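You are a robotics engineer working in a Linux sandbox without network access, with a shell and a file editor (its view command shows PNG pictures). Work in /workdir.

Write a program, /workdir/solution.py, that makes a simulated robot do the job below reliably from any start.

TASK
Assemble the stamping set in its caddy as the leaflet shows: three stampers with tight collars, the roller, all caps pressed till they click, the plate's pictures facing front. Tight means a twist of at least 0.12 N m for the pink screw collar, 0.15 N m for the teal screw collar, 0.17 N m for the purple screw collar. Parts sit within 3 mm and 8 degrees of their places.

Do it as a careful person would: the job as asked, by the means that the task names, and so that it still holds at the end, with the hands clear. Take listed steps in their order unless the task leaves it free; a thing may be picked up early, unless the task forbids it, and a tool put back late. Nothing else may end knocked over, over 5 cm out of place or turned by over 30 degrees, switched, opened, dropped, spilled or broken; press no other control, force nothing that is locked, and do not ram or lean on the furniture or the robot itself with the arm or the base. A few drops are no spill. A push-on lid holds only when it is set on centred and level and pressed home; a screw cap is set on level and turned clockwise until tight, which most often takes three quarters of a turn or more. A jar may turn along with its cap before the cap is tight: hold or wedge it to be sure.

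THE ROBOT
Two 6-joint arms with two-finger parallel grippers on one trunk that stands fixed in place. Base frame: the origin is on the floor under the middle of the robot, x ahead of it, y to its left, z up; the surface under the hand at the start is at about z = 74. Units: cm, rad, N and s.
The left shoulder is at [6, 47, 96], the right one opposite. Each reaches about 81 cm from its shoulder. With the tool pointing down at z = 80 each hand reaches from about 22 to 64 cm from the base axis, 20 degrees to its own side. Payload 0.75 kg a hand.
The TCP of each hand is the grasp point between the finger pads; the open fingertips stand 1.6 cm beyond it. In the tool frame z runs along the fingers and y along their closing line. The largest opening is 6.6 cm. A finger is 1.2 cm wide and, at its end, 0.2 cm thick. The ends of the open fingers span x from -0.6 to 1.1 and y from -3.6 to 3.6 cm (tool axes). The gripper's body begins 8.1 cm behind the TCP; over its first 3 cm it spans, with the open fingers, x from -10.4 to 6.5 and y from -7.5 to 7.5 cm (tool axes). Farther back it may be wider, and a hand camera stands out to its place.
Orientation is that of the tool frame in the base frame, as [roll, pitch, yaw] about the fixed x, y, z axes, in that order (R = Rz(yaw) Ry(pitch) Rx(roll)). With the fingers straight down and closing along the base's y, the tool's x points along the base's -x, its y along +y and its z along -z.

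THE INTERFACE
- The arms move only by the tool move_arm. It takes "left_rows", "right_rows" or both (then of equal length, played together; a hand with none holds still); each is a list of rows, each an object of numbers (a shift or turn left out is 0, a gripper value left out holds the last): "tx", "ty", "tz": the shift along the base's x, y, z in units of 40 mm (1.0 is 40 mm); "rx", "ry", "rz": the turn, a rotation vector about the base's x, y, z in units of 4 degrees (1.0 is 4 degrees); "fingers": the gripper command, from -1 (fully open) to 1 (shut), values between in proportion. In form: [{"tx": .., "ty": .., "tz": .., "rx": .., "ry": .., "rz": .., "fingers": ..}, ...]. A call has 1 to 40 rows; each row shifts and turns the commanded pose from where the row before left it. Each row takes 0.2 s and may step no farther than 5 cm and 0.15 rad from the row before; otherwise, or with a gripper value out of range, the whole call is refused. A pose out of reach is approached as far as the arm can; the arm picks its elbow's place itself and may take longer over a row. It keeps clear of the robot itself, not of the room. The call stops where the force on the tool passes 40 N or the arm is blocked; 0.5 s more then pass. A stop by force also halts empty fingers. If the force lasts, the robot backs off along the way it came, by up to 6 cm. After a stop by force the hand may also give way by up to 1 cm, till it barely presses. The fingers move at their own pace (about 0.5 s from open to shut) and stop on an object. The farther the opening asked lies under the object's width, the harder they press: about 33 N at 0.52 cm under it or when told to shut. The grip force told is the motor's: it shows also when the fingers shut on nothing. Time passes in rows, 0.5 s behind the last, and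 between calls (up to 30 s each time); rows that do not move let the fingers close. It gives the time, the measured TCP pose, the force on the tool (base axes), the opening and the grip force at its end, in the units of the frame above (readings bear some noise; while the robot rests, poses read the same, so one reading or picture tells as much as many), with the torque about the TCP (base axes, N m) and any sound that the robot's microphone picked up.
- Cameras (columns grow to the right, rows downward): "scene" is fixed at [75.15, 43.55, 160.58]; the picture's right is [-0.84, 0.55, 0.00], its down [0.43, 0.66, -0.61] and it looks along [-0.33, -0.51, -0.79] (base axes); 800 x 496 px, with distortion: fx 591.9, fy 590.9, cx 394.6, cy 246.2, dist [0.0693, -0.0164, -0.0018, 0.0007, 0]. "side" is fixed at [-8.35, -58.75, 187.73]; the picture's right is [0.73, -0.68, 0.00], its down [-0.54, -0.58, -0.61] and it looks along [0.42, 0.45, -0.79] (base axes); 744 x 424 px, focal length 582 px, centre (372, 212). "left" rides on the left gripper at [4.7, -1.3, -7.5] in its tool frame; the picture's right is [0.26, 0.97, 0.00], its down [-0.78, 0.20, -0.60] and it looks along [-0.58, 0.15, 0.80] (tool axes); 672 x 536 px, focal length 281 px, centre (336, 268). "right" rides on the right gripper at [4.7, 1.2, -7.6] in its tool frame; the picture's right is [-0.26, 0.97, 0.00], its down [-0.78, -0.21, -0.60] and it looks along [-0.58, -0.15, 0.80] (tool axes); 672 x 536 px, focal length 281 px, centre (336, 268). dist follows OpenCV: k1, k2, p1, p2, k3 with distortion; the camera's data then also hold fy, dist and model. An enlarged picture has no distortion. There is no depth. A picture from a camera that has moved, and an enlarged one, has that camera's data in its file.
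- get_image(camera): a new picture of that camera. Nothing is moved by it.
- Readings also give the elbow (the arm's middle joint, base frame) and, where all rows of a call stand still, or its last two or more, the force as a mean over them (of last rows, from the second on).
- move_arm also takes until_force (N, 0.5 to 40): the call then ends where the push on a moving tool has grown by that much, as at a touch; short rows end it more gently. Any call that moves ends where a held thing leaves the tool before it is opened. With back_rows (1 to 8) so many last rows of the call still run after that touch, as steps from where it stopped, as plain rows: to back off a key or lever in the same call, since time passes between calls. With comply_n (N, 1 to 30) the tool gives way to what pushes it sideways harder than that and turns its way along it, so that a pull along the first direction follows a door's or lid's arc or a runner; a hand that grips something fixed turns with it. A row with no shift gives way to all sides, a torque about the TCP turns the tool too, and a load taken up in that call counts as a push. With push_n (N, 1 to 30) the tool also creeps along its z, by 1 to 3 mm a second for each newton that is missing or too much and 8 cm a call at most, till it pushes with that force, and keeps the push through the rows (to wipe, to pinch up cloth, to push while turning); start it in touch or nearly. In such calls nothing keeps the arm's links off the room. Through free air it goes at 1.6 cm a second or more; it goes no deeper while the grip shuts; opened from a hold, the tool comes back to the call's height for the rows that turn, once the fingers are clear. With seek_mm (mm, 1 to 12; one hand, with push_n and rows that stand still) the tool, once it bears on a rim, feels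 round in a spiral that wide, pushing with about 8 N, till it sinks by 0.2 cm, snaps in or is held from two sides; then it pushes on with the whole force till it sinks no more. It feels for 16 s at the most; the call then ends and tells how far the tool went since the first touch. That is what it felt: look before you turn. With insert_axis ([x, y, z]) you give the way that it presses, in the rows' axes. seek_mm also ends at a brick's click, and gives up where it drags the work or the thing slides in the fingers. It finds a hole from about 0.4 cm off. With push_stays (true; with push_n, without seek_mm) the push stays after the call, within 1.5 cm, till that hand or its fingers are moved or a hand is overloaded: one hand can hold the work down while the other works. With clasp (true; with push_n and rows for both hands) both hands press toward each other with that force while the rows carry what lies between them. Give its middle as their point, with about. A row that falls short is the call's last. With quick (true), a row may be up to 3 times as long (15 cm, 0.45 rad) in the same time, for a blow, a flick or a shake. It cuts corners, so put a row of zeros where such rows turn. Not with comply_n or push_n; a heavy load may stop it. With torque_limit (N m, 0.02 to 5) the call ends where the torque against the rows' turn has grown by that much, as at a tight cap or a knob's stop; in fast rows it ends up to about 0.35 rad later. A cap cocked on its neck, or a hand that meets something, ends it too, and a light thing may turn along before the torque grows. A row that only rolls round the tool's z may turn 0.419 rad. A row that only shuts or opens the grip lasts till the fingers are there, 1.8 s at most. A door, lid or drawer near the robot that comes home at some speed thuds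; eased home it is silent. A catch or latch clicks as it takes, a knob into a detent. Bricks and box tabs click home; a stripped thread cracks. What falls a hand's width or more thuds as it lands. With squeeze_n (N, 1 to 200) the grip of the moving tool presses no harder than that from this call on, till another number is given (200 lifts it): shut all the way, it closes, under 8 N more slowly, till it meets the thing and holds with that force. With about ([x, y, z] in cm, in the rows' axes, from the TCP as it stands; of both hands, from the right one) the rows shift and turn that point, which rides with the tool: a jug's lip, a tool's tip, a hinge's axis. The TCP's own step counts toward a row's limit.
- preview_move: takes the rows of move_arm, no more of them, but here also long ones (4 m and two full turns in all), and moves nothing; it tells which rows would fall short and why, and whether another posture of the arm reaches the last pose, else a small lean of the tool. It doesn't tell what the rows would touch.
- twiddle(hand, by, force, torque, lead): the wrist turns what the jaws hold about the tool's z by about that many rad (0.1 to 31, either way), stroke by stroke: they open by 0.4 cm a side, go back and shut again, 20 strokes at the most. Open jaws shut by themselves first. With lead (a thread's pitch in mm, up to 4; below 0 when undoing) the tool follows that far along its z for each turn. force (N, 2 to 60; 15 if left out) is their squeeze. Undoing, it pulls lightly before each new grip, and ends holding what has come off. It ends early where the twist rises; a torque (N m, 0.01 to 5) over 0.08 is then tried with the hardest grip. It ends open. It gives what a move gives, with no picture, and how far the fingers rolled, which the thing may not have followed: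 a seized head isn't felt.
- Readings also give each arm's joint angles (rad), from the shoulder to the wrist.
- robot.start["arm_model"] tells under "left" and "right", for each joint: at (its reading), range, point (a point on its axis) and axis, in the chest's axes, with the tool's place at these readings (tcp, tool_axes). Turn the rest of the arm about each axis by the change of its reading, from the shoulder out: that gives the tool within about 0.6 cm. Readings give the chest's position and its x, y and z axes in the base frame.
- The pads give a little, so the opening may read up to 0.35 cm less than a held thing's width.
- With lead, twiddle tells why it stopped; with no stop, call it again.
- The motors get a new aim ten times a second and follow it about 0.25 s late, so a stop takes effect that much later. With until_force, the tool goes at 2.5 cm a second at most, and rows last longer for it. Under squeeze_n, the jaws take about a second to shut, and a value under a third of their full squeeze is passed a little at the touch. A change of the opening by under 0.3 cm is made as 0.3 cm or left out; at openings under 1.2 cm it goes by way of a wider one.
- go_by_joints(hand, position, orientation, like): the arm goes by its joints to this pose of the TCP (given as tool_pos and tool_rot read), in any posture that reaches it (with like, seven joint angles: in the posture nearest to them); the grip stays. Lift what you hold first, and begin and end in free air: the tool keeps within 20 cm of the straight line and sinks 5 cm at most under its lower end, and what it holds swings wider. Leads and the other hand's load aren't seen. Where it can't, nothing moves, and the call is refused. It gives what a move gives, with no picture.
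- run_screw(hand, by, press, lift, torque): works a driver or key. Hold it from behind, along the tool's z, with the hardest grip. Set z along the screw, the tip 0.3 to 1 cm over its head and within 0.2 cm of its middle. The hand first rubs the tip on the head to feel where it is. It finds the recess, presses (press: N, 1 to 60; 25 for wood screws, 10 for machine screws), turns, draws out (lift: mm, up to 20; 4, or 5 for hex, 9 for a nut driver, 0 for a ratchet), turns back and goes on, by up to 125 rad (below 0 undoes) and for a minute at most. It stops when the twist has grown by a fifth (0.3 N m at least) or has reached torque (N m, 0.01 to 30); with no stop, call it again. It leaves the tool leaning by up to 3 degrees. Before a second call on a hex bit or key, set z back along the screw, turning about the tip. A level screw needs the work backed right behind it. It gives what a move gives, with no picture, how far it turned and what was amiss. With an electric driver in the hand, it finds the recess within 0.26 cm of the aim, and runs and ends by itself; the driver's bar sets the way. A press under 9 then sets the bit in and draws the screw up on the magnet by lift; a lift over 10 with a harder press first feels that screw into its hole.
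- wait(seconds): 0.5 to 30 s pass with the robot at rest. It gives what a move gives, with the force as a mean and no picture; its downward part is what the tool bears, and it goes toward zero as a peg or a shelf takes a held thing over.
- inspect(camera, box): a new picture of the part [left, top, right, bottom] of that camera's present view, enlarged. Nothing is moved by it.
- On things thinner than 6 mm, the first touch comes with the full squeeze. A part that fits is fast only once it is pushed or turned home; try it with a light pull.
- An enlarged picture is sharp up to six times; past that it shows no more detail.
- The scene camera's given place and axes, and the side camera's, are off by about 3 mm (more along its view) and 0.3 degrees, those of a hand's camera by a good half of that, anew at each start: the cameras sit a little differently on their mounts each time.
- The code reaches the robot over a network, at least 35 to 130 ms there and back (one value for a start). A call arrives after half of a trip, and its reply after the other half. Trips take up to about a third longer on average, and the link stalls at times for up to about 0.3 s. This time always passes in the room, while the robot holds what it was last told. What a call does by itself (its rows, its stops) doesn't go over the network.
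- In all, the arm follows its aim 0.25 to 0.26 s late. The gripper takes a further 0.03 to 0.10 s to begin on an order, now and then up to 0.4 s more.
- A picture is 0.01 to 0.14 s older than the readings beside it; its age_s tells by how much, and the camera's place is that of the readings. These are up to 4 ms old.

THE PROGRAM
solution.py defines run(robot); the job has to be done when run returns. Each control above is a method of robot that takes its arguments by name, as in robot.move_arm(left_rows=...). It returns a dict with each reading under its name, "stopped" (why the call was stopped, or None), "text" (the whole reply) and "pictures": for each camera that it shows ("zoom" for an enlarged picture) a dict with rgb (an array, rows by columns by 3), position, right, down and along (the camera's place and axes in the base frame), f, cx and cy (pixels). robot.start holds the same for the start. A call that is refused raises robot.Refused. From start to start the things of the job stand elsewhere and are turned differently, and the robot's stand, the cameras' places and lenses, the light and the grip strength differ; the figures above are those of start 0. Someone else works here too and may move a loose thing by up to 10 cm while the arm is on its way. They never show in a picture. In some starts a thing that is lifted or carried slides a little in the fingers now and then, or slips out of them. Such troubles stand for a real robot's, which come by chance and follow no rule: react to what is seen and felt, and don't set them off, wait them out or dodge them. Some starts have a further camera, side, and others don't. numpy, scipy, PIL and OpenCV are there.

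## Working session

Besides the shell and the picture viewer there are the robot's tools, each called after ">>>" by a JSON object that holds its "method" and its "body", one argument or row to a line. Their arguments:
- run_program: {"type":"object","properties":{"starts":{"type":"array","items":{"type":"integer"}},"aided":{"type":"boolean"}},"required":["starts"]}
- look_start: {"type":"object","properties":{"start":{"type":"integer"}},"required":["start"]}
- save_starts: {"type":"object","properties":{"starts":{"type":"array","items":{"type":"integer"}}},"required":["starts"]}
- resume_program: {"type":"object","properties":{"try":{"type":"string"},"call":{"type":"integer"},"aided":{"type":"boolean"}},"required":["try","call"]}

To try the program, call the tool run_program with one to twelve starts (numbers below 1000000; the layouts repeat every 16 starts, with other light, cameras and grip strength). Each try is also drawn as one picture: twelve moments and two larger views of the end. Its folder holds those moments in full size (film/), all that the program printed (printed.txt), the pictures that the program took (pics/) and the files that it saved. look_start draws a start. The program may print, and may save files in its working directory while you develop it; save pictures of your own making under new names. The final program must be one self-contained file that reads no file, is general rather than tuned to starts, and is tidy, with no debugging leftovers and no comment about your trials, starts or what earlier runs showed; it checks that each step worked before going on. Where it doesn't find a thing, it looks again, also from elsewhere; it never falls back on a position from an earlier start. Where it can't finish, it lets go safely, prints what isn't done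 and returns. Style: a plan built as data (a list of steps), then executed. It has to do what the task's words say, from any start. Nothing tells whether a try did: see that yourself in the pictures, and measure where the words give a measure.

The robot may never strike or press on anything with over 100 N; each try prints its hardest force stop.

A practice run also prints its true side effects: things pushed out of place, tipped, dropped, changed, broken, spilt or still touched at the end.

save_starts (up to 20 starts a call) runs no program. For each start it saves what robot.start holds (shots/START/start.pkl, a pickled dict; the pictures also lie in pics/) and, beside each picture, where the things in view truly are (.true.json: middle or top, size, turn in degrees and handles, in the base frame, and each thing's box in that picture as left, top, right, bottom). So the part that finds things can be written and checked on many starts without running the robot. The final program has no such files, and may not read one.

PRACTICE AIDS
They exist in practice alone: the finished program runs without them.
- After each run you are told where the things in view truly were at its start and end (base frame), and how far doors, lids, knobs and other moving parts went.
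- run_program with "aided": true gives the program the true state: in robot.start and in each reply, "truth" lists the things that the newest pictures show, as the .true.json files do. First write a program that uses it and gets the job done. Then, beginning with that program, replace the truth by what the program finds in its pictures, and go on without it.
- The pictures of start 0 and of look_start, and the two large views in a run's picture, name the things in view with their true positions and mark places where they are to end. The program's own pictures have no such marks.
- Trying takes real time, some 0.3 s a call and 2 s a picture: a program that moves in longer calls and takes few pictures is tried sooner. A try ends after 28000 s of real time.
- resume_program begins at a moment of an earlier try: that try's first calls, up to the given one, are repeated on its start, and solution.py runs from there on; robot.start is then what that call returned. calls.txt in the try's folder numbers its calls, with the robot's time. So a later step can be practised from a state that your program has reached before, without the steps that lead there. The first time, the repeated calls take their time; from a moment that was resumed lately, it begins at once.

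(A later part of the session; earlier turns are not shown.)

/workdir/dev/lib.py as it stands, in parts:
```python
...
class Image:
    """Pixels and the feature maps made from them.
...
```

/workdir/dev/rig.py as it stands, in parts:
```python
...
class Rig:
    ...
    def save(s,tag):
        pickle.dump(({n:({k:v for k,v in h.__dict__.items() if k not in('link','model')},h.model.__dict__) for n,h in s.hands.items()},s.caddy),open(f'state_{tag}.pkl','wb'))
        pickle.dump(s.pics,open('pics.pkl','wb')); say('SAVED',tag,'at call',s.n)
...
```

```bash
cd /workdir && grep -n -v -E "^[0-9]+ [0-9.]+ s (move_arm|get_image|go_by_joints|wait|inspect|preview_move)$" runs/057_start3011/calls.txt | head -30; tail -5 runs/057_start3011/calls.txt; ls runs/057_start3011/pics | wc -l; ls runs/057_start3011/pics | tail -30; sed -n 1,80p src/70_work.py | grep -n "PLAN" ; grep -n "PLAN = " -A32 solution.py
```

```text
1348 1998.6 s inspect
1349 1998.7 s inspect
1350 1998.8 s inspect
1351 1998.8 s inspect
1352 1998.9 s inspect
428
766_right.json
766_right.png
769_right.json
769_right.png
778_right.json
778_right.png
788_right.json
788_right.png
798_left.json
798_left.png
803_left.json
803_left.png
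946_left.json
946_left.png
957_right.json
957_right.png
961_right.json
961_right.png
967_right.json
967_right.png
969_right.json
969_right.png
974_right.json
974_right.png
983_right.json
983_right.png
988_right.json
988_right.png
995_right.json
995_right.png
25:PLAN = [
2201:PLAN = [
2202-    *(Step(1, colour, 'put', f'{colour} barrel', None, (*SOCKETS[colour], -1.6), 1.6) for colour in STAMPERS),
2203-    *(Step(2, colour, 'put', f'{colour} jelly', f'{colour} barrel', (*SOCKETS[colour], 2.8), 0.8) for colour in STAMPERS),
2204-    *(step for colour, twist in STAMPERS.items() for step in (
2205-        Step(3, colour, 'put', f'{colour} collar', f'{colour} barrel', (*SOCKETS[colour], 2.8 + THREAD_LENGTH), 0.85),
2206-        Step(3, colour, 'tighten', f'{colour} collar', f'{colour} barrel', (*SOCKETS[colour], 2.8), twist=twist))),
2207-    *(step for colour in STAMPERS for step in (
2208-        Step(4, colour, 'put', f'{colour} cap', f'{colour} collar', (*SOCKETS[colour], 4.08), 0.9),
2209-        Step(4, colour, 'press', f'{colour} cap', f'{colour} collar', (*SOCKETS[colour], 3.91)))),
2210-    Step(5, 'roller', 'put', 'handle', None, (*SOCKETS['yellow'], -2.0), 2.0),
2211-    Step(6, 'roller', 'put', 'roll', 'handle', (*SOCKETS['yellow'], 3.9), 5.7),
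2212-    Step(6, 'roller', 'put', 'end cap', 'handle', (*SOCKETS['yellow'], 9.0), 0.6),
2213-    Step(6, 'roller', 'press', 'end cap', 'handle', (*SOCKETS['yellow'], 8.9)),
2214-    Step(7, 'plate', 'put', 'plate', None, (*SLOT_MIDDLE, -SLOT_DEPTH), SLOT_DEPTH),
2215-    Step(7, 'plate', 'push_home', 'plate', None, (*SLOT_MIDDLE, -SLOT_DEPTH)),
2216-]
2217-MOST_TRIES, MOST_SLIDE = 9, 0.7
2218-SQUEEZES = {'jelly': 15, 'cap': 20, 'roll': 20}
2219-PRESSING_FORCES = (8, 14, 19, 24, 28, 32)
2220-# The height over its seat from which a part that is let go settles by itself.
2221-SETTLES_FROM = {'barrel': 1.25, 'jelly': 0.5, 'collar': 0.65, 'cap': 0.32, 'roll': 1.0, 'plate': 0.6}
2222-# The plate is drawn this far toward the hand's shoulder as it enters its slot.
2223-PLATE_SWEEP = 0.45
2224-# It is guided home between fingers this far apart, once it is this deep in the slot.
2225-GUIDING_GAP, GUIDED_FROM = 0.6, 0.65
2226-# Where to aim, try by try: beyond the seat as the hand's camera sees it, to its left, and a barrel's spin.
2227-CORRECTIONS = ((0, 0, 0), (-0.1, 0, 0), (0.14, 0, 0), (0, 0.14, 0.1), (0, -0.14, -0.1), (-0.22, 0, 0), (0.28, 0, 0),
2228-               (0, 0, 0.5))
2229-
2230-
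2231-# ---------------------------------------------------------------- the work
2232-
2233-class Assembler(Rig):
```

```bash
cd /workdir && cat dev/rec.py | head -120; cat build.py
```

```text
import pickle, time, json, traceback, os
np.set_printoptions(precision=2, suppress=True, linewidth=220)
NAMES={'pink stamper barrel':'pink barrel','teal stamper barrel':'teal barrel','purple stamper barrel':'purple barrel','small jelly head':'pink jelly','medium jelly head':'teal jelly','large jelly head':'purple jelly','pink screw collar':'pink collar','teal screw collar':'teal collar','purple screw collar':'purple collar','pink dust cap':'pink cap','teal dust cap':'teal cap','purple dust cap':'purple cap','roller handle':'handle','refill roll':'roll','yellow end cap':'end cap','winter picture plate':'plate'}
class D:
    busy=None; dirty=set(); n=0; tr={}; looks=[]; log=None; A=None; off=np.zeros(3); cfg={}; troubles=[]; notes=[]
def say(*a): print(*a,file=D.log,flush=True)
def wrapm(cls,name,before=None,after=None):
    raw=cls.__dict__[name]; static=isinstance(raw,staticmethod); f=getattr(cls,name)
    def g(*a,**k):
        if before: before(*a,**k)
        r=f(*a,**k)
        if after: after(r,*a,**k)
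        return r
    setattr(cls,name,staticmethod(g) if static else g)
def terr(part,pose=None):
    t=D.tr.get(part.name); pose=part.pose if pose is None else pose
    if not t or pose is None: return ''
    e=part.shape.middle_at(pose)-D.off-t['centre']; s=' err %s tilt %.0f/%d'%(e,np.degrees(np.arccos(np.clip(pose[2,2],-1,1))),t['tilt'])
    if part.shape.kind=='barrel' and t['tilt']<30: s+=' dyaw %.0f'%wrap(np.degrees(heading(pose[:3,0]))-t['yaw']-30,60)
    return s
def on_call(r,link,control,**k):
    D.n+=1
    if 'truth' in r:
        for t in r['truth']:
            n=NAMES.get(t['name'],t['name']); o=D.tr.get(n); D.tr[n]=t
            if o and n!=D.busy and n not in D.dirty and (norm(np.subtract(t['centre'],o['centre']))>.45 or abs(t['tilt']-o['tilt'])>10): say('   #%d MOVED'%D.n,n,o['centre'],o['tilt'],'->',t['centre'],t['tilt'])
            if n!=D.busy: D.dirty.discard(n)
    h=[l for l in r.get('text','').split('\n') if l.startswith('heard') or 'short' in l]
    if r.get('stopped') or h: say('   #%d'%D.n,control,'STOP' if r.get('stopped') else '',(r.get('stopped') or '')[:70],[(r[s+'_contact_force'],np.round(r[s+'_joint angles'],2)) for s in('left','right') if s+' hand' in (r.get('stopped') or '')] or '',' / '.join(h)[:150])
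wrapm(Link,'call',after=on_call)
def snapshot(A): return {n:(None if p.pose is None else p.pose.copy(),p.placed,p.score) for n,p in A.scene.parts.items()}
def on_look(v,A,h):
    D.looks.append(dict(n=D.n,hand=h.name,pose=v.pose,tool=h.pose,opening=h.opening,parts=snapshot(A),truth=dict(D.tr),caddy=A.scene.caddy,leaflet=A.scene.leaflet,held=h.part and h.part.name,off=D.off,q=h.q,gain=A.gains.get(h.name),hold=h.hold if h.part else None))
    e=twist_to(h.model.predict(h.q)[0],v.pose)
    if not h.model.sightings or not np.allclose(h.model.sightings[-1][0],h.q): say('   #%d look %s: not registered'%(D.n,h.name))
    elif norm(e[:3])>.25: say('   #%d look %s fix'%(D.n,h.name),e[:3],np.degrees(e[3:]))
wrapm(Rig,'look',after=on_look)
wrapm(Scene,'slide_caddy',lambda S,p: say('   #%d caddy slid'%D.n,twist_to(S.caddy,p)))
def on_caddy(A,*a,**k):
    c=A.scene.board[:3,3]; D.off=c-np.r_[np.round((c[:2]-[53.5,-2])/5)*5+[53.5,-2],77.2]; D.t=time.time()
def on_survey(r,A,*a,**k):
    say(' #%d survey %.0fs'%(D.n,time.time()-D.t),'caddy',A.scene.caddy[:3,3],'leaflet',None if A.scene.leaflet is None else A.scene.leaflet[:2,3])
    for n,p in A.scene.parts.items():
        t=D.tr.get(n)
        if p.placed: continue
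        if p.pose is None: say('    LOST',n,t and t['centre'])
        elif p.score<.7 or p.pose[2,2]<.98 or (t and norm(p.middle-D.off-t['centre'])>.6): say('    %s %s s%.2f az %.0f'%(n,p.middle,p.score,np.degrees(heading(p.pose[:3,2]))),terr(p))
wrapm(Rig,'survey',on_caddy,on_survey)
wrapm(Rig,'locate',after=lambda r,A,h,p,*a,**k: say('  #%d locate s%.2f'%(D.n,p.score),p.middle,terr(p)))
wrapm(Rig,'measure_held',after=lambda r,A,h,v,**k: say('  #%d held s%.2f sup%.2f w%.2f'%(D.n,r.score,r.support,h.opening),'foot',h.hold[:3,3],'slide %.1f'%h.slide if h.slide>.3 else '',terr(h.part)))
import sys
def caller(k=3): return sys._getframe(k).f_code.co_name
def on_fit(r,F,v,p,pose,*a,**k):
    if caller() in('stray','tighten','measure_seated','judge','<genexpr>'): say('  #%d %s %s s%.2f sup%.2f moved'%(D.n,caller(),p.name,r.score,r.support),r.pose[:3,3]-pose[:3,3],terr(p,r.pose))
wrapm(Finder,'fit_standing',after=on_fit); wrapm(Finder,'fit_berthed',after=on_fit)
def on_pick(A,p,*a): D.busy=p.name; D.dirty.add(p.name)
wrapm(Assembler,'pick',on_pick)
wrapm(Assembler,'drag',on_pick,lambda r,A,p,g,m,pose: say('  #%d dragged'%D.n,p.middle,'w%.2f'%g.hand.opening))
def on_down(r,h,T,rise):
    e=(apply(h.pose,PAD[None])-apply(T,PAD[None]))[0]
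    if norm(e)>.25 or D.cfg.get('verbose'): say('  #%d down'%D.n,e,h.q,'F',h.reading('contact_force'))
wrapm(Assembler,'come_down',after=on_down)
wrapm(Assembler,'back_off',lambda A:setattr(D,'busy',None))
def resid(h):
    m,half=sticking(h.intent); return ((h.q-(h.aim+m-h.side*half))*1e3).round()
def after_restate(r,h):
    if D.cfg.get('verbose') or not r or abs(resid(h)-D.r0).max()>12: say('     restate',r,h.name,D.r0,'->',resid(h))
wrapm(Hand,'restate',lambda h:setattr(D,'r0',resid(h)),after_restate)
def tool_text(h,T): return '%s tilt %.0f az %.0f camz %.1f q %s'%(h.name,np.degrees(np.arccos(-T[2,2])),np.degrees(heading(T[:3,2])),T[2,0],h.solve(T))
wrapm(Route,'choose_grasp',lambda R:setattr(D,'t',time.time()),lambda g,R: say('  grasp',tool_text(g.hand,g.tool),'h%.1f'%g.grip.height,'skew %.0f'%np.degrees(g.grip.skew) if g.grip.skew else '','rise %.1f'%g.rise,len(R.places),'%.1fs'%(time.time()-D.t)))
wrapm(Route,'choose_place',after=lambda r,R,h,g,P: say('  place','NONE' if r[0] is None else ('seat' if r[0].is_seat else 'rest %s up %s v%.1f'%(r[1][:3,3],r[1][:3,2],r[0].value))+' '+tool_text(h,r[1]@inv(h.hold))))
_land=Hand.land
def land(h,goal,point=PAD,*a,**k):
    n=D.n; _land(h,goal,point,*a,**k); e=(apply(h.pose,point[None])-apply(goal,point[None]))[0]
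    if norm(e[:2])>.15 or D.cfg.get('verbose'): say('     land',(D.n-n)//2,e,'trim',(h.trim*1e3).round())
Hand.land=land
def on_insert(A,h,P,g):
    D.notes.clear(); D.g=g; t=D.tr.get(h.part.name)
    say('  #%d insert from'%D.n,(h.pose@h.hold)[:3,3]-g[:3,3],np.degrees(twist_to(g,h.pose@h.hold)[3:]).round(1),'true',t and np.array(t['centre'])+D.off-h.part.shape.middle_at(g))
def inserted(r,A,h,P,g):
    say('  #%d INS %s %s %.2f'%(D.n,h.part.name,'seat' if P.is_seat else 'rest',r),'F',h.reading('contact_force').round(0),'|',' | '.join(D.notes)); D.notes.clear()
wrapm(Assembler,'insert',on_insert,inserted)
wrapm(Assembler,'sweep_in',lambda A,h,P,g,s:on_insert(A,h,P,g),lambda r,A,h,P,g,s:inserted(r,A,h,P,g))
wrapm(Assembler,'lower',after=lambda r,h,g,height,tw=0,push=0: D.notes.append(('PUSH ' if push else '')+'%.0f'%(100*(r-height))+' d%.0f,%.0f'%tuple(100*((h.pose@h.hold)[:2,3]-g[:2,3]))+(' tw%.0f'%np.degrees(tw) if tw else '')))
wrapm(Assembler,'line_up',after=lambda r,*a: r is None and say('  #%d NOT LINED UP'%D.n))
wrapm(Assembler,'resistance',after=lambda r,h: D.notes.append('%.2f'%r))
def on_stroke(r,A,h,c,*a): say('  #%d stroke %.0f w%.2f'%(D.n,np.degrees(A.turned[c]),h.opening),' '.join(D.notes),'TIGHT' if r else ''); D.notes.clear()
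wrapm(Assembler,'stroke',lambda *a:D.notes.clear(),on_stroke)
wrapm(Assembler,'inspect',after=lambda v,A,s: say('  #%d inspect'%D.n,v.registered,v.eye))
wrapm(Assembler,'guide_home',after=lambda r,A,h,s: say('  #%d guided w%.2f pad'%(D.n,h.opening),apply(inv(A.seat_of(s))@h.pose,PAD[None])[0],'F',h.reading('contact_force')))
wrapm(Assembler,'push_down',after=lambda r,A,spot,*a,**k: say('  #%d pushed'%D.n,spot,r.name))
wrapm(Finder,'fit_wedged',after=lambda r,F,v,p,seat: say('  #%d wedged s%.2f'%(D.n,r.score),p.shape.middle_at(inv(seat)@r.pose)-3*Z,np.degrees(twist_to(seat,r.pose)[3:5]).round(),terr(p,r.pose)))
def save_state(A,i):
    hs=[({k:v for k,v in h.__dict__.items() if k not in('link','model','part')},h.model.__dict__) for h in A.hands]
    pickle.dump((D.n,hs,A.scene.caddy,A.scene.leaflet,snapshot(A),[PLAN.index(s) for s in A.done],{p.name:v for p,v in A.turned.items()},A.fixed_cameras,D.off,D.tr,[p.name for p in A.fast],{n:p.berths for n,p in A.scene.parts.items()},A.fixed_poses,A.scene.board,A.gains),open(f'state{i}_{D.n}.pkl','wb'))
def load_state(robot,path):
    D.n,hs,cad,lf,snap,done,turned,cams,D.off,D.tr,*more=pickle.load(open(path,'rb'))
    A=Assembler.__new__(Assembler); A.link=Link(robot); A.hands=[]; A.fixed_cameras=cams
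    for a,b in hs:
        h=Hand.__new__(Hand); h.__dict__.update(a); h.__dict__.setdefault('parking',shift([15,21.*h.left,104])@tool_frame(-h.left*rad(71),0.)); h.link=A.link; h.part=None; h.hold_score=0; h.bumped=False; h.model=ArmModel.__new__(ArmModel); h.model.__dict__.update(b); A.hands.append(h)
    A.scene=Scene(cad); A.scene.leaflet=lf; A.finder=Finder(A.scene)
    for n,(pose,pl,sc) in snap.items(): p=A.scene.parts[n]; p.pose,p.placed,p.score=pose,pl,sc
    A.tries=Counter(); A.caddy_touched=True; A.misfits=set()
    for n in CFG.get('tumbled',[]): A.scene.parts[n].tumbled=True
    A.fast={A.scene.parts[n] for n in (more[0] if more else [])}
    if more:
        for n,b in more[1].items(): A.scene.parts[n].berths=b
    A.fixed_poses={}; A.gains=more[4] if len(more)>4 else {}
    if len(more)>2: A.fixed_poses,A.scene.board=more[2:4]
    A.done={PLAN[i] for i in done}; A.turned={A.scene.parts[n]:v for n,v in turned.items()}; A.prepare=lambda:None
    return A
class Halt(Exception): pass
def wrap_action(name):
    f=getattr(Assembler,name)
    def g(A,step):
        i=PLAN.index(step)
        if i<D.cfg.get('first',0) or i in D.cfg.get('skip',[]): return
        if step.stage>D.cfg.get('last',99): raise Halt()
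        D.busy=step.part if name!='put' else None; save_state(A,i); say('STEP %d %s %s #%d t%.0f'%(i,name,step.part,D.n,A.link.reading['time']))
        try: f(A,step)
import glob,sys
parts=[open(f).read() for f in sorted(glob.glob('/workdir/src/[0-9]*.py'))]
body=''.join(parts).rstrip()+'\n'
open('/workdir/dev/lib.py','w').write(body)
if len(sys.argv)>1:
    extra='' if sys.argv[1]=='final' else '\n\nCFG=dict(%s)\n'%(sys.argv[2] if len(sys.argv)>2 else '')+open(f'/workdir/dev/{sys.argv[1]}.py').read()
    open('/workdir/solution.py','w').write(body+extra)
```

```bash
cd /workdir && ls runs/057_start3011/pics/*.png | sed 's/.*\///' | sort -n | tr '\n' ' '; echo; python - <<'E'
from PIL import Image
for n in ['09_1439s','10_1938s','11_1999s']:
    print(n, Image.open(f'runs/057_start3011/film/{n}.png').size)
E
sed -n 120,200p dev/rec.py
```

```text
000_left.png 000_right.png 000_scene.png 000_side.png 008_scene.png 011_left.png 015_left.png 019_left.png 022_left.png 026_left.png 030_left.png 036_right.png 040_right.png 044_right.png 047_right.png 051_right.png 055_right.png 059_scene.png 060_zoom.png 061_zoom.png 062_zoom.png 063_zoom.png 064_zoom.png 065_zoom.png 066_side.png 067_zoom.png 068_zoom.png 069_zoom.png 070_zoom.png 071_zoom.png 072_zoom.png 080_right.png 085_right.png 092_right.png 095_right.png 101_right.png 112_right.png 121_right.png 133_left.png 137_left.png 144_left.png 146_left.png 152_left.png 157_left.png 163_left.png 168_left.png 179_left.png 189_left.png 198_left.png 204_left.png 209_left.png 215_left.png 217_left.png 223_left.png 226_left.png 233_left.png 244_right.png 251_right.png 260_right.png 262_right.png 267_right.png 277_right.png 285_right.png 295_left.png 300_left.png 306_left.png 308_left.png 313_left.png 323_left.png 331_left.png 337_left.png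 343_left.png 350_left.png 352_left.png 357_left.png 360_left.png 368_left.png 378_right.png 383_right.png 389_right.png 391_right.png 396_right.png 402_right.png 411_right.png 417_right.png 421_right.png 546_right.png 552_right.png 556_right.png 563_right.png 565_right.png 570_right.png 579_right.png 588_right.png 594_right.png 599_right.png 740_right.png 747_right.png 751_right.png 759_right.png 761_right.png 766_right.png 769_right.png 778_right.png 788_right.png 798_left.png 803_left.png 946_left.png 957_right.png 961_right.png 967_right.png 969_right.png 974_right.png 983_right.png 988_right.png 995_right.png 1002_right.png 1015_right.png 1021_right.png 1025_right.png 1031_right.png 1033_right.png 1038_right.png 1041_right.png 1048_right.png 1054_right.png 1064_right.png 1070_right.png 1074_right.png 1080_right.png 1082_right.png 1087_right.png 1096_right.png 1101_right.png 1108_right.png 1119_left.png 1138_left.png 1148_right.png 1152_right.png 1158_right.png 1160_right.png 1165_right.png 1175_right.png 1183_right.png 1189_right.png 1193_right.png 1199_right.png 1201_right.png 1206_right.png 1213_right.png 1226_right.png 1232_right.png 1237_right.png 1243_right.png 1245_right.png 1250_right.png 1253_right.png 1259_right.png 1265_right.png 1273_right.png 1279_right.png 1283_right.png 1291_right.png 1293_right.png 1298_right.png 1308_right.png 1317_right.png 1326_right.png 1331_right.png 1346_scene.png 1347_zoom.png 1348_zoom.png 1349_zoom.png 1350_zoom.png 1351_zoom.png 1352_zoom.png 1353_side.png 1354_zoom.png 1355_zoom.png 1356_zoom.png 1357_zoom.png 1358_zoom.png 1359_zoom.png 1363_right.png 1369_right.png 1381_scene.png 1382_zoom.png 1383_zoom.png 1384_zoom.png 1385_zoom.png 1386_zoom.png 1387_zoom.png 1388_side.png 1389_zoom.png 1390_zoom.png 1391_zoom.png 1392_zoom.png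 1393_zoom.png 1394_zoom.png 1400_right.png 1406_scene.png 1407_zoom.png 1408_zoom.png 1409_zoom.png 1410_zoom.png 1411_zoom.png 1412_zoom.png 1413_side.png 1414_zoom.png 1415_zoom.png 1416_zoom.png 1417_zoom.png 1418_zoom.png 1419_zoom.png 
09_1439s (640, 400)
10_1938s (640, 400)
11_1999s (640, 400)
        try: f(A,step)
        except SETBACKS as t:
            if not isinstance(t,Trouble): say(traceback.format_exc())
            say(' TROUBLE #%d'%D.n,t); D.troubles.append('%d#%d %s'%(i,D.n,str(t)[:70]))
            if len(D.troubles)>=D.cfg.get('troubles',99): raise Halt()
            raise
        t=D.tr.get(step.part)
        if t: say('  => truth',t['centre'],'tilt',t['tilt'],'yaw',t['yaw'],'off seat',np.array(t['centre'])+D.off-A.seat_of(step)[:3,3]-A.scene.parts[step.part].shape.middle)
    setattr(Assembler,name,g)
for _n in('put','tighten','press','push_home'): wrap_action(_n)
def run(robot):
    D.log=open('log.txt','w'); D.cfg=CFG; t0=time.time()
    D.tr={NAMES.get(t['name'],t['name']):t for t in robot.start.get('truth',[])}
    A=load_state(robot,CFG['state']) if CFG.get('state') else Assembler(robot)
    try: A.assemble()
    except Halt: pass
    except Exception: say(traceback.format_exc()); print(traceback.format_exc()[-600:])
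    for h in A.hands:
        if not h.parked: print('not parked',h.name)
    pickle.dump(D.looks,open('looks.pkl','wb'))
    print('done',len(A.done),'of',len(PLAN),'calls',D.n,'real %.0f'%(time.time()-t0),D.troubles)
if CFG.get('joints'):
    wrapm(Hand,'send',after=lambda r,h,aims,*a,**k: say('      #%d %2d rows aim'%(D.n,len(aims)),(h.aim*1e3).round()[:3],'q-aim',((h.q-h.aim)*1e3).round(),'q-int',((h.q-h.intent)*1e3).round(),'read-q',((h.reading('joint angles')[[0,1,3,4,5,6]]-h.q)*1e3).round()[1:3],'side',h.side.round()[:3],'err',(h.pose-h.pose_at(h.intent))[:3,3]))
if CFG.get('peek'):
    def peek(h,tag):
        if D.busy=='plate':
            h.link.picture(h.name); t=D.tr['plate']; say('     #%d peek'%D.n,tag,t['centre'],t['tilt'],t['yaw'],'w%.2f'%h.opening,'pad',apply(h.pose,PAD[None])[0]-D.off)
    wrapm(Assembler,'lower',after=lambda r,h,*a,**k: peek(h,'lower'))
    wrapm(Hand,'set_fingers',after=lambda r,h,*a,**k: peek(h,'fingers'))
    wrapm(Hand,'glide',after=lambda r,h,*a,**k: peek(h,'glide'))
    wrapm(Hand,'relax',after=lambda r,h,*a,**k: peek(h,'relax'))
```

```bash
cd /workdir && python - <<'E'
from PIL import Image, ImageDraw
names=['1096_right','1101_right','1108_right','1119_left','1138_left','1148_right']
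W=Image.new('RGB',(672*3,536*2))
for i,n in enumerate(names):
    im=Image.open(f'runs/057_start3011/pics/{n}.png').convert('RGB'); ImageDraw.Draw(im).text((5,5),n,fill=(255,255,0)); W.paste(im,(672*(i%3),536*(i//3)))
W.save('tmp/c3011_a.png')
names=['1407_zoom','1408_zoom','1409_zoom','1410_zoom','1411_zoom','1412_zoom','1414_zoom','1415_zoom','1416_zoom','1417_zoom','1418_zoom','1419_zoom']
W=Image.new('RGB',(480*4,360*3))
for i,n in enumerate(names):
    im=Image.open(f'runs/057_start3011/pics/{n}.png').convert('RGB'); im.thumbnail((480,360)); ImageDraw.Draw(im).text((5,5),n,fill=(255,255,0)); W.paste(im,(480*(i%4),360*(i//4)))
W.save('tmp/c3011_b.png')
E
```

```text
(no output)
```

View /workdir/tmp/c3011_a.png

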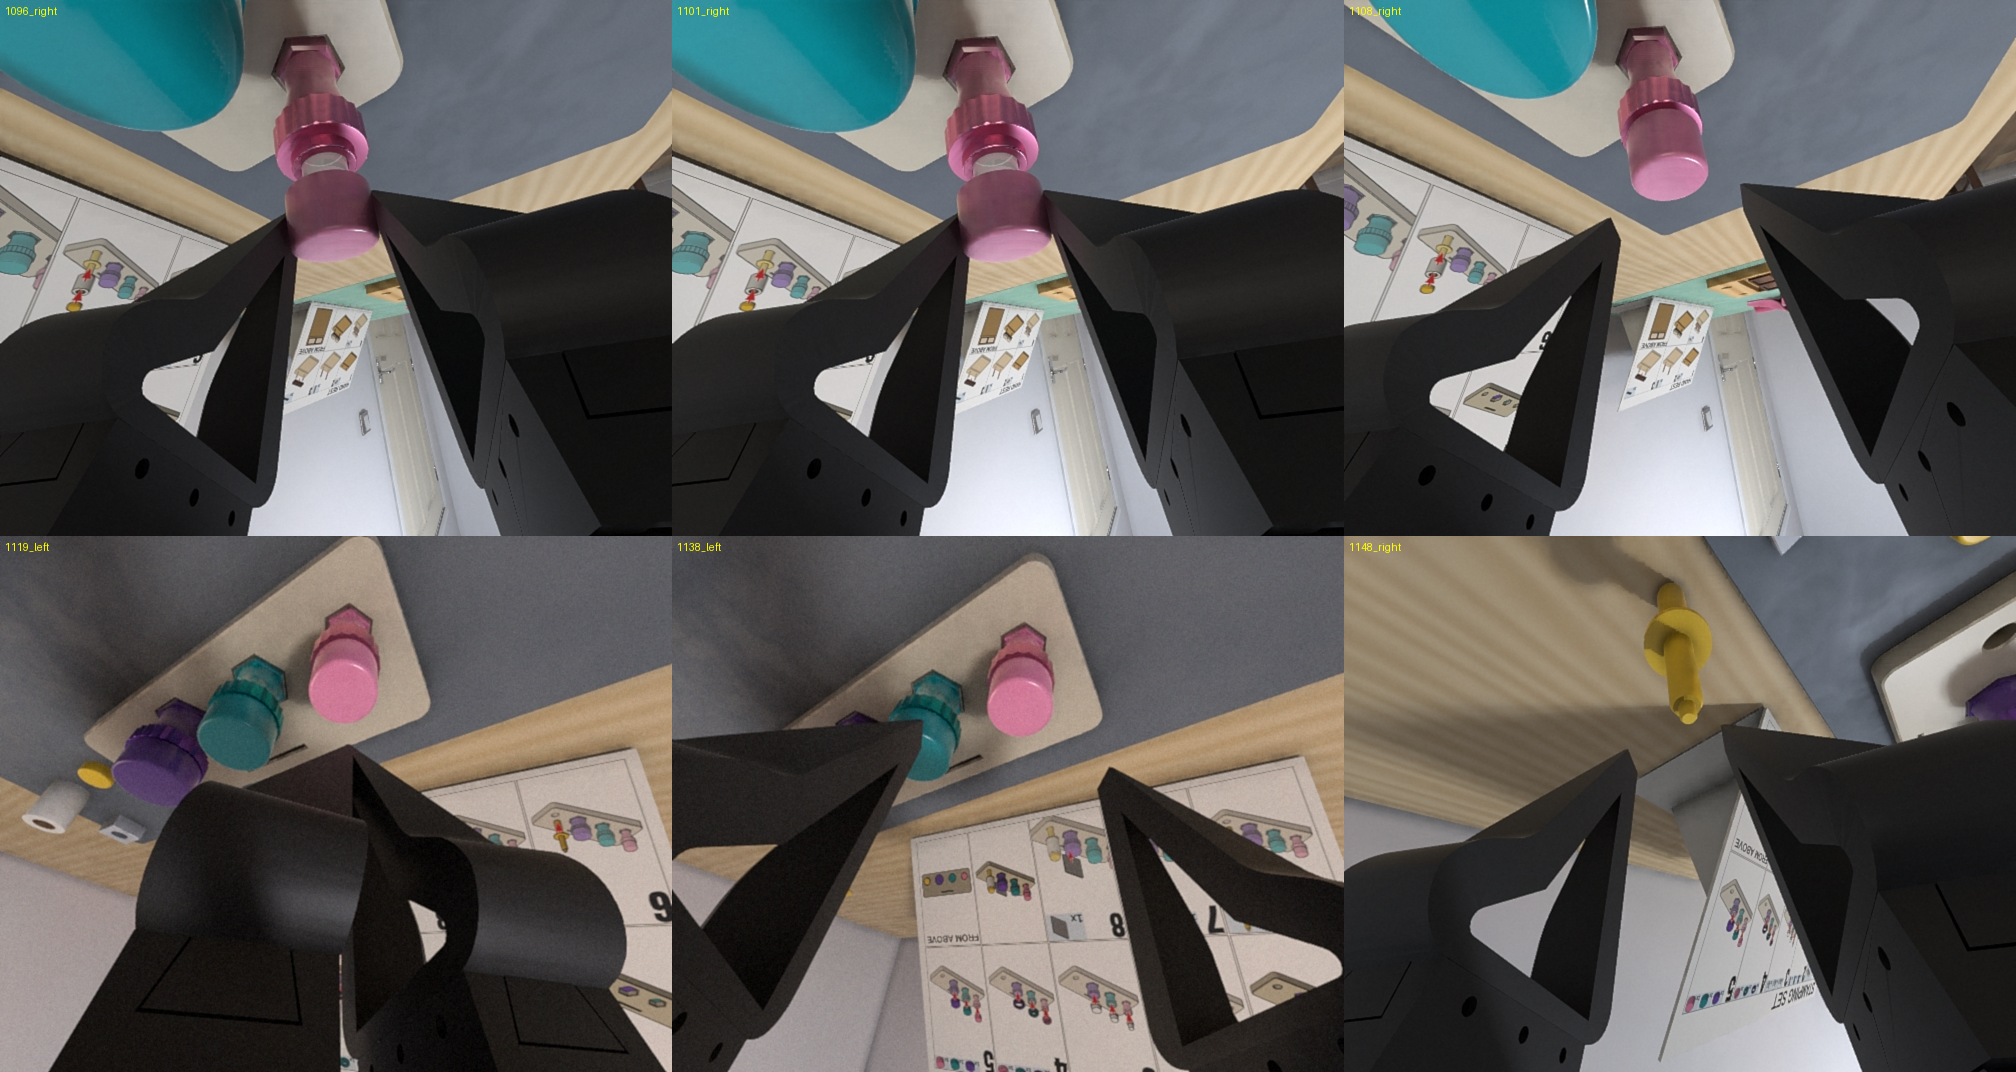

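View /workdir/tmp/c3011_b.png

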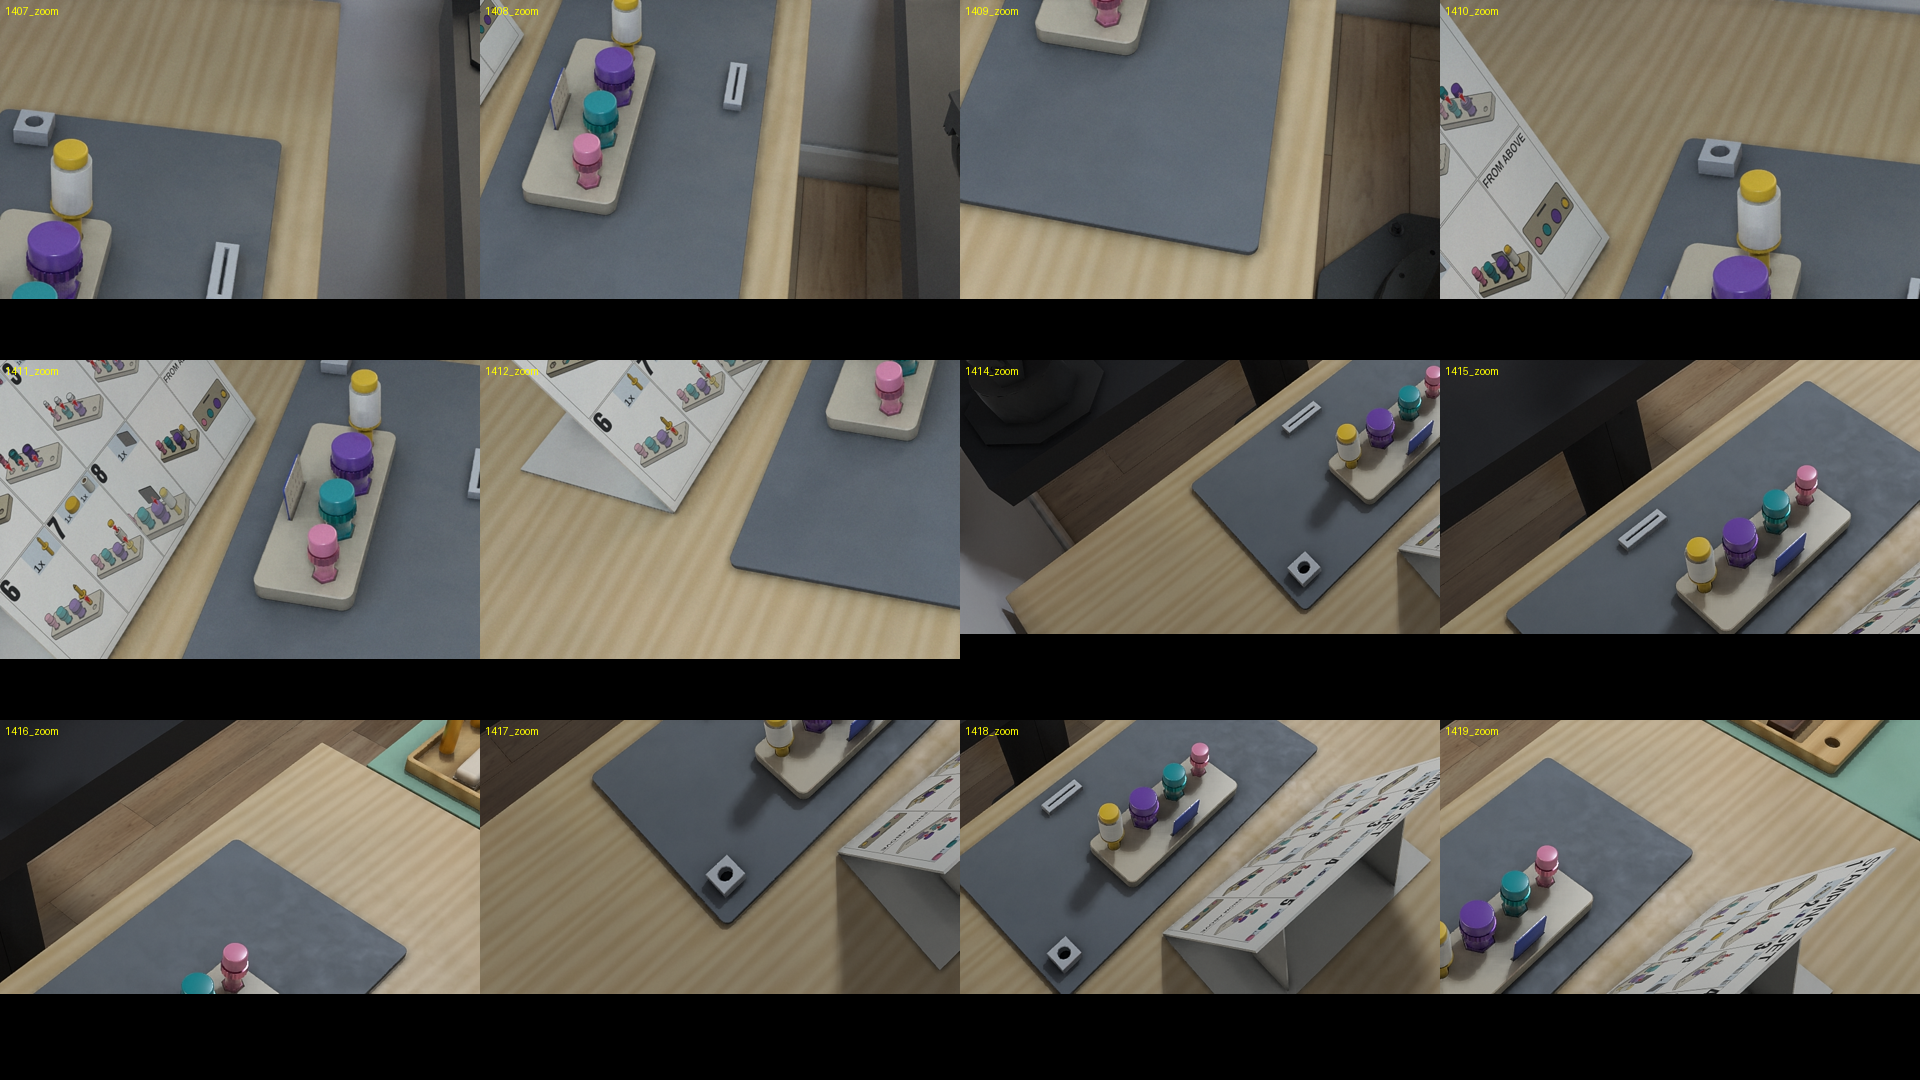

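```bash
cd /workdir && grep -n "get_image" runs/057_start3011/calls.txt | awk '$2>1300 && $2<1620' | cut -d: -f2 | tr '\n' ';'; echo; awk '$1>=1050 && $1<=1110' runs/057_start3011/calls.txt | tr '\n' ';'; echo; cat runs/057_start3011/pics/1119_left.json | head -c 900; echo; sed -n 1412,1445p solution.py; grep -n "def follow" -A32 solution.py; grep -n "def send" -A40 solution.py
```

```text
886 1359.5 s get_image;896 1376.6 s get_image;900 1382.6 s get_image;906 1391.6 s get_image;908 1394.3 s get_image;913 1402.1 s get_image;922 1416.7 s get_image;927 1424.4 s get_image;934 1431.8 s get_image;940 1440.8 s get_image;953 1459.8 s get_image;959 1469.3 s get_image;963 1474.5 s get_image;969 1482.8 s get_image;971 1485.0 s get_image;976 1490.2 s get_image;979 1493.9 s get_image;986 1502.5 s get_image;992 1509.1 s get_image;1001 1520.6 s get_image;1007 1530.6 s get_image;1011 1535.2 s get_image;1017 1543.2 s get_image;1019 1545.5 s get_image;1024 1554.8 s get_image;1033 1570.4 s get_image;1038 1578.8 s get_image;1045 1587.2 s get_image;1055 1602.9 s get_image;
1050 1595.7 s move_arm;1051 1599.7 s move_arm;1052 1600.7 s move_arm;1053 1601.5 s go_by_joints;1054 1602.9 s move_arm;1055 1602.9 s get_image;1056 1604.1 s move_arm;1057 1606.1 s move_arm;1058 1607.5 s move_arm;1059 1610.2 s move_arm;1060 1611.6 s move_arm;1061 1614.4 s move_arm;1062 1615.8 s move_arm;1063 1617.4 s move_arm;1064 1618.7 s move_arm;1065 1620.1 s move_arm;1066 1621.3 s move_arm;1067 1622.5 s move_arm;1068 1623.6 s move_arm;1069 1624.4 s go_by_joints;1070 1625.4 s move_arm;1071 1627.0 s move_arm;1072 1628.3 s move_arm;1073 1629.3 s move_arm;1074 1629.4 s get_image;1075 1632.1 s move_arm;1076 1636.0 s move_arm;1077 1637.0 s move_arm;1078 1637.8 s go_by_joints;1079 1638.8 s move_arm;1080 1644.0 s move_arm;1081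 1645.0 s move_arm;1082 1645.7 s go_by_joints;1083 1646.9 s move_arm;1084 1647.0 s get_image;1085 1648.3 s move_arm;1086 1649.3 s move_arm;1087 1651.0 s move_arm;1088 1651.1 s get_image;1089 1652.6 s move_arm;1090 1655.4 s move_arm;1091 1658.0 s move_arm;1092 1659.3 s move_arm;1093 1660.5 s move_arm;1094 1660.6 s get_image;1095 1662.9 s move_arm;1096 1663.0 s get_image;1097 1664.1 s move_arm;1098 1667.4 s move_arm;1099 1668.6 s move_arm;1100 1669.4 s go_by_joints;1101 1669.4 s get_image;1102 1670.5 s move_arm;1103 1672.1 s move_arm;1104 1673.5 s move_arm;1105 1675.8 s move_arm;1106 1677.2 s move_arm;1107 1679.6 s move_arm;1108 1681.0 s move_arm;1109 1683.3 s move_arm;1110 1683.4 s get_image;
{"position": [45.6, 6.85, 94.35], "right": [0.487, 0.8672, -0.1048], "down": [0.5405, -0.2049, 0.816], "along": [0.6862, -0.454, -0.5684], "f": 280.7, "cx": 336.0, "cy": 268.0, "age_s": 0.049}
    return middle / 1000, half / 1000


class Link:
    """The robot, its latest readings and the sounds heard so far."""

    def __init__(self, robot):
        self.robot, self.reading, self.sounds = robot, robot.start, []

    def call(self, control, **arguments):
        try:
            reply = getattr(self.robot, control)(**arguments)
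        except self.robot.Refused as refusal:
            raise Trouble(f'{control} was refused: {refusal}') from refusal
        if 'left_tool_pos' in reply:
            self.reading = reply
        self.sounds += [line for line in reply.get('text', '').splitlines() if line.startswith('heard')]
        return reply

    def picture(self, camera, box=None):
        if box is None:
            return self.call('get_image', camera=camera)['pictures'][camera]
        return self.call('inspect', camera=camera, box=[int(round(v)) for v in box])['pictures']['zoom']


class Hand:
    """Moves one arm. Poses are true ones: the arm model stands between them and the readings.

    The intent is where the joints are meant to be. The aim, which the robot is told, lies beyond it
    by their sag, by their friction (side says which way each last ran) and by the trim that landing finds.
    """

    def __init__(self, link, name):
        self.link, self.name, self.left = link, name, 1 if name == 'left' else -1
1550:    def follow(self, path, speed=3.0, spin=0.13, push=0.0):
1551-        aims = self.rows_along(path, speed, spin, push)
1552-        self.parked = False
1553-        self.send(aims + aims[-1:])
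1554-
1555-    def joints_for(self, pose):
1556-        """Joint angles for a pose, or poses; at a joint's limit the pads keep their place and the tool turns instead."""
1557-        def miss(angles):
1558-            return twist_to(self.pose_at(angles) @ shift(PAD), pose @ shift(PAD)) * [1, 1, 1, 4, 4, 4]
1559-
1560-        if pose.ndim > 2:
1561-            return np.array([self.joints_for(each) for each in pose])
1562-        exact = self.solve(pose)
1563-        q = np.clip(exact, *JOINT_STOPS)
1564-        return q if (q == exact).all() else least_squares(miss, q, bounds=JOINT_STOPS, ftol=1e-4, max_nfev=30).x
1565-
1566-    def glide(self, goal, speed=1.2, push=0.0):
1567-        """Goes straight to a pose."""
1568-        start = self.pose_at(self.intent)
1569-        twist = twist_to(start, goal)
1570-        count = int(max(norm(twist[:3]) / 0.7, norm(twist[3:]) / 0.08)) + 1
1571-        self.follow(self.joints_for(nudge(start, np.linspace(0, 1, count + 1)[1:, None] * twist)), speed, 0.1, push)
1572-
1573-    def rise(self, height):
1574-        self.glide(shift(height * Z) @ self.pose_at(self.intent))
1575-
1576-    def set_fingers(self, opening, squeeze=FULL_SQUEEZE):
1577-        self.send([self.aim] * 2, opening, squeeze_n=squeeze)
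1578-
1579-    def relax(self):
1580-        """Stops pushing and pulling."""
1581-        self.intent, self.side = self.q, np.zeros(6)
1582-        self.follow([self.intent], 0.8)
--
2046:    def follow_caddy(self, view, doubt, reach):
2047-        """Looks whether the caddy has slid, by about this reach."""
2048-        freedom = np.c_[doubt, sliding_freedom(view, self.scene.caddy, reach)]
2049-        fit = fit_caddy(view, self.scene.caddy, freedom, self.free_of_parts(view))
2050-        moved = norm(twist_to(fit.pose, self.scene.caddy) * [1, 1, 0, 0, 0, 12])
2051-        slid = fit.count > 45 and fit.support > SURE_SUPPORT and moved > 0.25
2052-        if slid:
2053-            self.scene.slide_caddy(fit.pose)
2054-        return slid
2055-
2056-    def look(self, hand):
2057-        """A view from a hand's camera; where it shows the caddy, it also tells where the hand truly is."""
2058-        picture, q = self.link.picture(hand.name), hand.q
2059-        pose, covariance = hand.model.predict(q)
2060-        view = View(picture, pose)
2061-        for side in (-1, 1):
2062-            view.hide(apply(hand.model.tool(q), finger_corners(hand.opening, side)), 6)
2063-        self.hide_arms(view, [other for other in self.hands if other is not hand], 3)
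2064-        if hand.part:
2065-            hand.part.pose = hand.model.tool(q) @ hand.hold
2066-        if self.scene.standing():
2067-            fit = self.register(view, np.linalg.cholesky(covariance))
2068-        else:
2069-            fit = self.register_freely(view, covariance)
2070-        if fit:
2071-            hand.model.learn(q, view.pose, fit.information)
2072-            hand.fix = view.pose @ inv(hand.model.predict(q)[0])
2073-        else:
2074-            view.pose = hand.fix @ pose
2075-        self.balance(hand.name, view, may_learn=view.registered)
2076-        if hand.part:
2077-            hand.part.pose = hand.pose @ hand.hold
2078-        return view
1495:    def send(self, aims, opening=None, **options):
1496-        """Sends one row for each aim; after a stop the arm is left where it is."""
1497-        for first in range(0, len(aims), 40):
1498-            batch = chain(np.array([self.aim, *aims[first:first + 40]]))[2]
1499-            rows = [dict(zip(ROW_KEYS, map(float, step))) for step in twist_to(batch[:-1], batch[1:]) / ROW_UNITS]
1500-            if opening is not None:
1501-                rows[0]['fingers'] = float(np.clip(1 - 2 * opening / FULL_OPENING, -1, 1))
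1502-            stopped = self.link.call('move_arm', **{self.name + '_rows': rows}, **options)['stopped']
1503-            self.aim = aims[first:first + 40][-1]
1504-            if stopped:
1505-                self.anchor()
1506-                raise Stopped(stopped)
1507-
1508-    def restate(self):
1509-        """Tells the robot the aim anew, since rows tell only steps and their errors add up."""
1510-        pose = self.model.as_read(self.aim)
1511-        try:
1512-            self.link.call('go_by_joints', hand=self.name, position=pose[:3, 3].tolist(),
1513-                           orientation=Rotation.from_matrix(pose[:3, :3]).as_euler('xyz').tolist(),
1514-                           like=self.reading('joint angles').tolist())
1515-        except Trouble:
1516-            return False
1517-        return True
1518-
1519-    def anchor(self):
1520-        """Holds the arm where it is."""
1521-        self.intent, self.side = self.q, np.zeros(6)
1522-        self.aim = self.intent - sticking(self.intent)[0]
1523-        if not self.restate():
1524-            self.aim = self.q
1525-
1526-    def aims_along(self, path, push):
1527-        """Aims that take the joints along a path while the tool pushes down with this force."""
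1528-        corners = np.array([self.intent, *path])
1529-        fine = np.concatenate([np.linspace(a, b, int(np.abs(b - a).max() / 0.01) + 3)[1:]
1530-                               for a, b in zip(corners, corners[1:])])
1531-        sides = []
1532-        for step in np.diff(fine, axis=0, prepend=corners[:1]):
1533-            self.side = np.clip(self.side + step / 0.003, -1, 1)
1534-            sides.append(self.side)
1535-        self.intent = fine[-1]
```

```bash
cd /workdir && cat > solution.py <<'E'
def show(robot, tag, r):
    print('==', tag, r.get('stopped'), r.get('left_tool_pos'), r.get('left_contact_force'), [l for l in r.get('text', '').splitlines() if l.startswith('heard')])
    t = robot.get_image(camera='scene').get('truth', [])
    print('   ', [(x['name'], x['centre'], x['tilt']) for x in t if 'cap' in x['name'] or 'pink' in x['name']])

def run(robot):
    print(robot.start.get('text'))
    show(robot, 'start', robot.start)
    show(robot, 'up', robot.move_arm(left_rows=[{'tz': 0.2}] * 3 + [{}] * 2))
    for i in range(9):
        r = robot.move_arm(left_rows=[{'tz': -0.1}] * (4 if i == 0 else 2) + [{}] * 2)
        show(robot, f'down {i}', r)
        if r.get('stopped'):
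            break
    show(robot, 'up', robot.move_arm(left_rows=[{'tz': 0.3}] * 5 + [{}] * 2))
E
```

```text
(no output)
```

>>> {"method": "resume_program", "body": {
  "try": "057_start3011",
  "call": 1068,
  "aided": true
}}

```text
start 3011: the program ran to its end; ended at 1641 s after 23 calls; force stops 1, the hardest at 40 N; side effects: none; picture: runs/058_start3011/film.png
truly, at the start (base frame, cm): pink stamper barrel middle [62.1, 22.0, 77.4], turned -79.0 degrees; small jelly head middle [47.8, 10.1, 76.0], turned 8.0 degrees; teal stamper barrel middle [55.6, 24.1, 77.4], turned 148.0 degrees; medium jelly head middle [44.3, 5.3, 76.0], turned 128.0 degrees; purple stamper barrel middle [35.5, 20.4, 77.4], turned 30.0 degrees; large jelly head middle [35.3, 13.6, 76.0], turned -4.0 degrees; roller handle middle [67.0, -34.7, 79.8], turned 60.0 degrees; refill roll middle [51.9, -33.0, 77.2], turned 138.0 degrees; winter picture plate middle [37.4, -16.5, 77.8], turned -90.0 degrees; pink screw collar middle [59.0, -26.0, 75.6], turned -90.0 degrees; pink dust cap middle [37.5, -32.7, 75.8], turned -93.0 degrees; teal screw collar middle [44.5, -34.5, 75.6], turned -90.0 degrees; teal dust cap middle [37.0, -1.2, 75.8], turned 89.0 degrees; purple screw collar middle [44.5, -26.2, 75.6], turned -90.0 degrees; purple dust cap middle [37.7, 5.0, 75.8], turned -90.0 degrees; yellow end cap middle [51.7, -26.2, 75.4], turned -90.0 degrees
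truly, at the end (base frame, cm): pink stamper barrel middle [51.5, 3.3, 78.2], turned -30.0 degrees; small jelly head middle [51.5, 3.3, 81.2], turned -68.0 degrees; teal stamper barrel middle [51.5, -3.1, 78.2], turned -152.0 degrees; medium jelly head middle [51.6, -3.1, 81.2], turned 141.0 degrees; purple stamper barrel middle [51.5, -10.3, 78.2], turned 28.0 degrees; large jelly head middle [51.5, -10.3, 81.2], turned -103.0 degrees; roller handle middle [67.0, -34.7, 79.8], turned 60.0 degrees; refill roll middle [51.9, -33.0, 77.2], turned 138.0 degrees; winter picture plate middle [37.5, -16.5, 77.8], turned -90.0 degrees; pink screw collar middle [51.5, 3.3, 80.8], turned -29.0 degrees; pink dust cap middle [51.5, 3.4, 82.3], turned 59.0 degrees; teal screw collar middle [51.5, -3.1, 80.8], turned 15.0 degrees; teal dust cap middle [51.5, -3.1, 82.1], turned 117.0 degrees; purple screw collar middle [51.5, -10.3, 80.8], turned -16.0 degrees; purple dust cap middle [51.5, -10.3, 82.1], turned 158.0 degrees; yellow end cap middle [51.7, -26.2, 75.4], turned -90.0 degrees
('pink screw collar', [51.6, 3.2, 80.8], 2), ('pink dust cap', [51.7, 3.2, 82.3], 2), ('teal dust cap', [51.5, -3.1, 82.1], 0), ('purple dust cap', [51.5, -10.3, 82.1], 0), ('yellow end cap', [51.7, -26.2, 75.4], 0)]
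== down 3 None [51.59, 2.18, 85.54] [8.2, -7.7, 11.3] []
    [('pink stamper barrel', [51.6, 3.2, 78.2], 4), ('pink screw collar', [51.8, 3.1, 80.8], 4), ('pink dust cap', [51.8, 3.1, 82.3], 4), ('teal dust cap', [51.5, -3.1, 82.1], 0), ('purple dust cap', [51.5, -10.3, 82.1], 0), ('yellow end cap', [51.7, -26.2, 75.4], 0)]
== down 4 None [51.73, 2.01, 85.56] [3.2, -3.3, 14.4] []
    [('pink stamper barrel', [51.7, 3.2, 78.2], 6), ('pink screw collar', [51.9, 3.0, 80.8], 6), ('pink dust cap', [52.0, 2.9, 82.3], 6), ('teal dust cap', [51.5, -3.1, 82.1], 0), ('purple dust cap', [51.5, -10.3, 82.1], 0), ('yellow end cap', [51.7, -26.2, 75.4], 0)]
== down 5 None [51.9, 1.79, 85.6] [5.2, -4.7, 19.4] []
    [('pink stamper barrel', [51.7, 3.1, 78.3], 9), ('pink screw collar', [52.0, 2.8, 80.8], 9), ('pink dust cap', [52.1, 2.7, 82.3], 9), ('teal dust cap', [51.5, -3.1, 82.1], 0), ('purple dust cap', [51.5, -10.3, 82.1], 0), ('yellow end cap', [51.7, -26.2, 75.4], 0)]
== down 6 None [52.1, 1.57, 85.6] [0.1, -0.7, 23.2] []
    [('pink stamper barrel', [51.8, 3.0, 78.3], 11), ('pink screw collar', [52.1, 2.7, 80.8], 11), ('pink dust cap', [52.3, 2.5, 82.3], 11), ('teal dust cap', [51.5, -3.1, 82.1], 0), ('purple dust cap', [51.5, -10.3, 82.1], 0), ('yellow end cap', [51.7, -26.2, 75.4], 0)]
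== down 7 None [52.23, 1.41, 85.59] [1.1, -2.0, 26.3] []
    [('pink stamper barrel', [51.8, 3.0, 78.3], 13), ('pink screw collar', [52.2, 2.6, 80.8], 13), ('pink dust cap', [52.4, 2.3, 82.3], 13), ('teal dust cap', [51.5, -3.1, 82.1], 0), ('purple dust cap', [51.5, -10.3, 82.1], 0), ('yellow end cap', [51.7, -26.2, 75.4], 0)]
== down 8 None [52.41, 1.2, 85.56] [1.9, -1.5, 30.8] []
    [('pink stamper barrel', [51.9, 3.0, 78.3], 15), ('pink screw collar', [52.3, 2.5, 80.8], 15), ('pink dust cap', [52.6, 2.2, 82.2], 15), ('teal dust cap', [51.5, -3.1, 82.1], 0), ('purple dust cap', [51.5, -10.3, 82.1], 0), ('yellow end cap', [51.7, -26.2, 75.4], 0)]
== up None [51.08, 2.51, 86.01] [-10.6, 9.5, -1.3] []
    [('pink stamper barrel', [51.5, 3.3, 78.2], 0), ('pink screw collar', [51.5, 3.3, 80.8], 0), ('pink dust cap', [51.5, 3.4, 82.3], 0), ('teal dust cap', [51.5, -3.1, 82.1], 0), ('purple dust cap', [51.5, -10.3, 82.1], 0), ('yellow end cap', [51.7, -26.2, 75.4], 0)]
```

```bash
cd /workdir && cp solution.py tmp/probe_cap.py && cp tmp/solution_057.py solution.py
```

```text
(no output)
```

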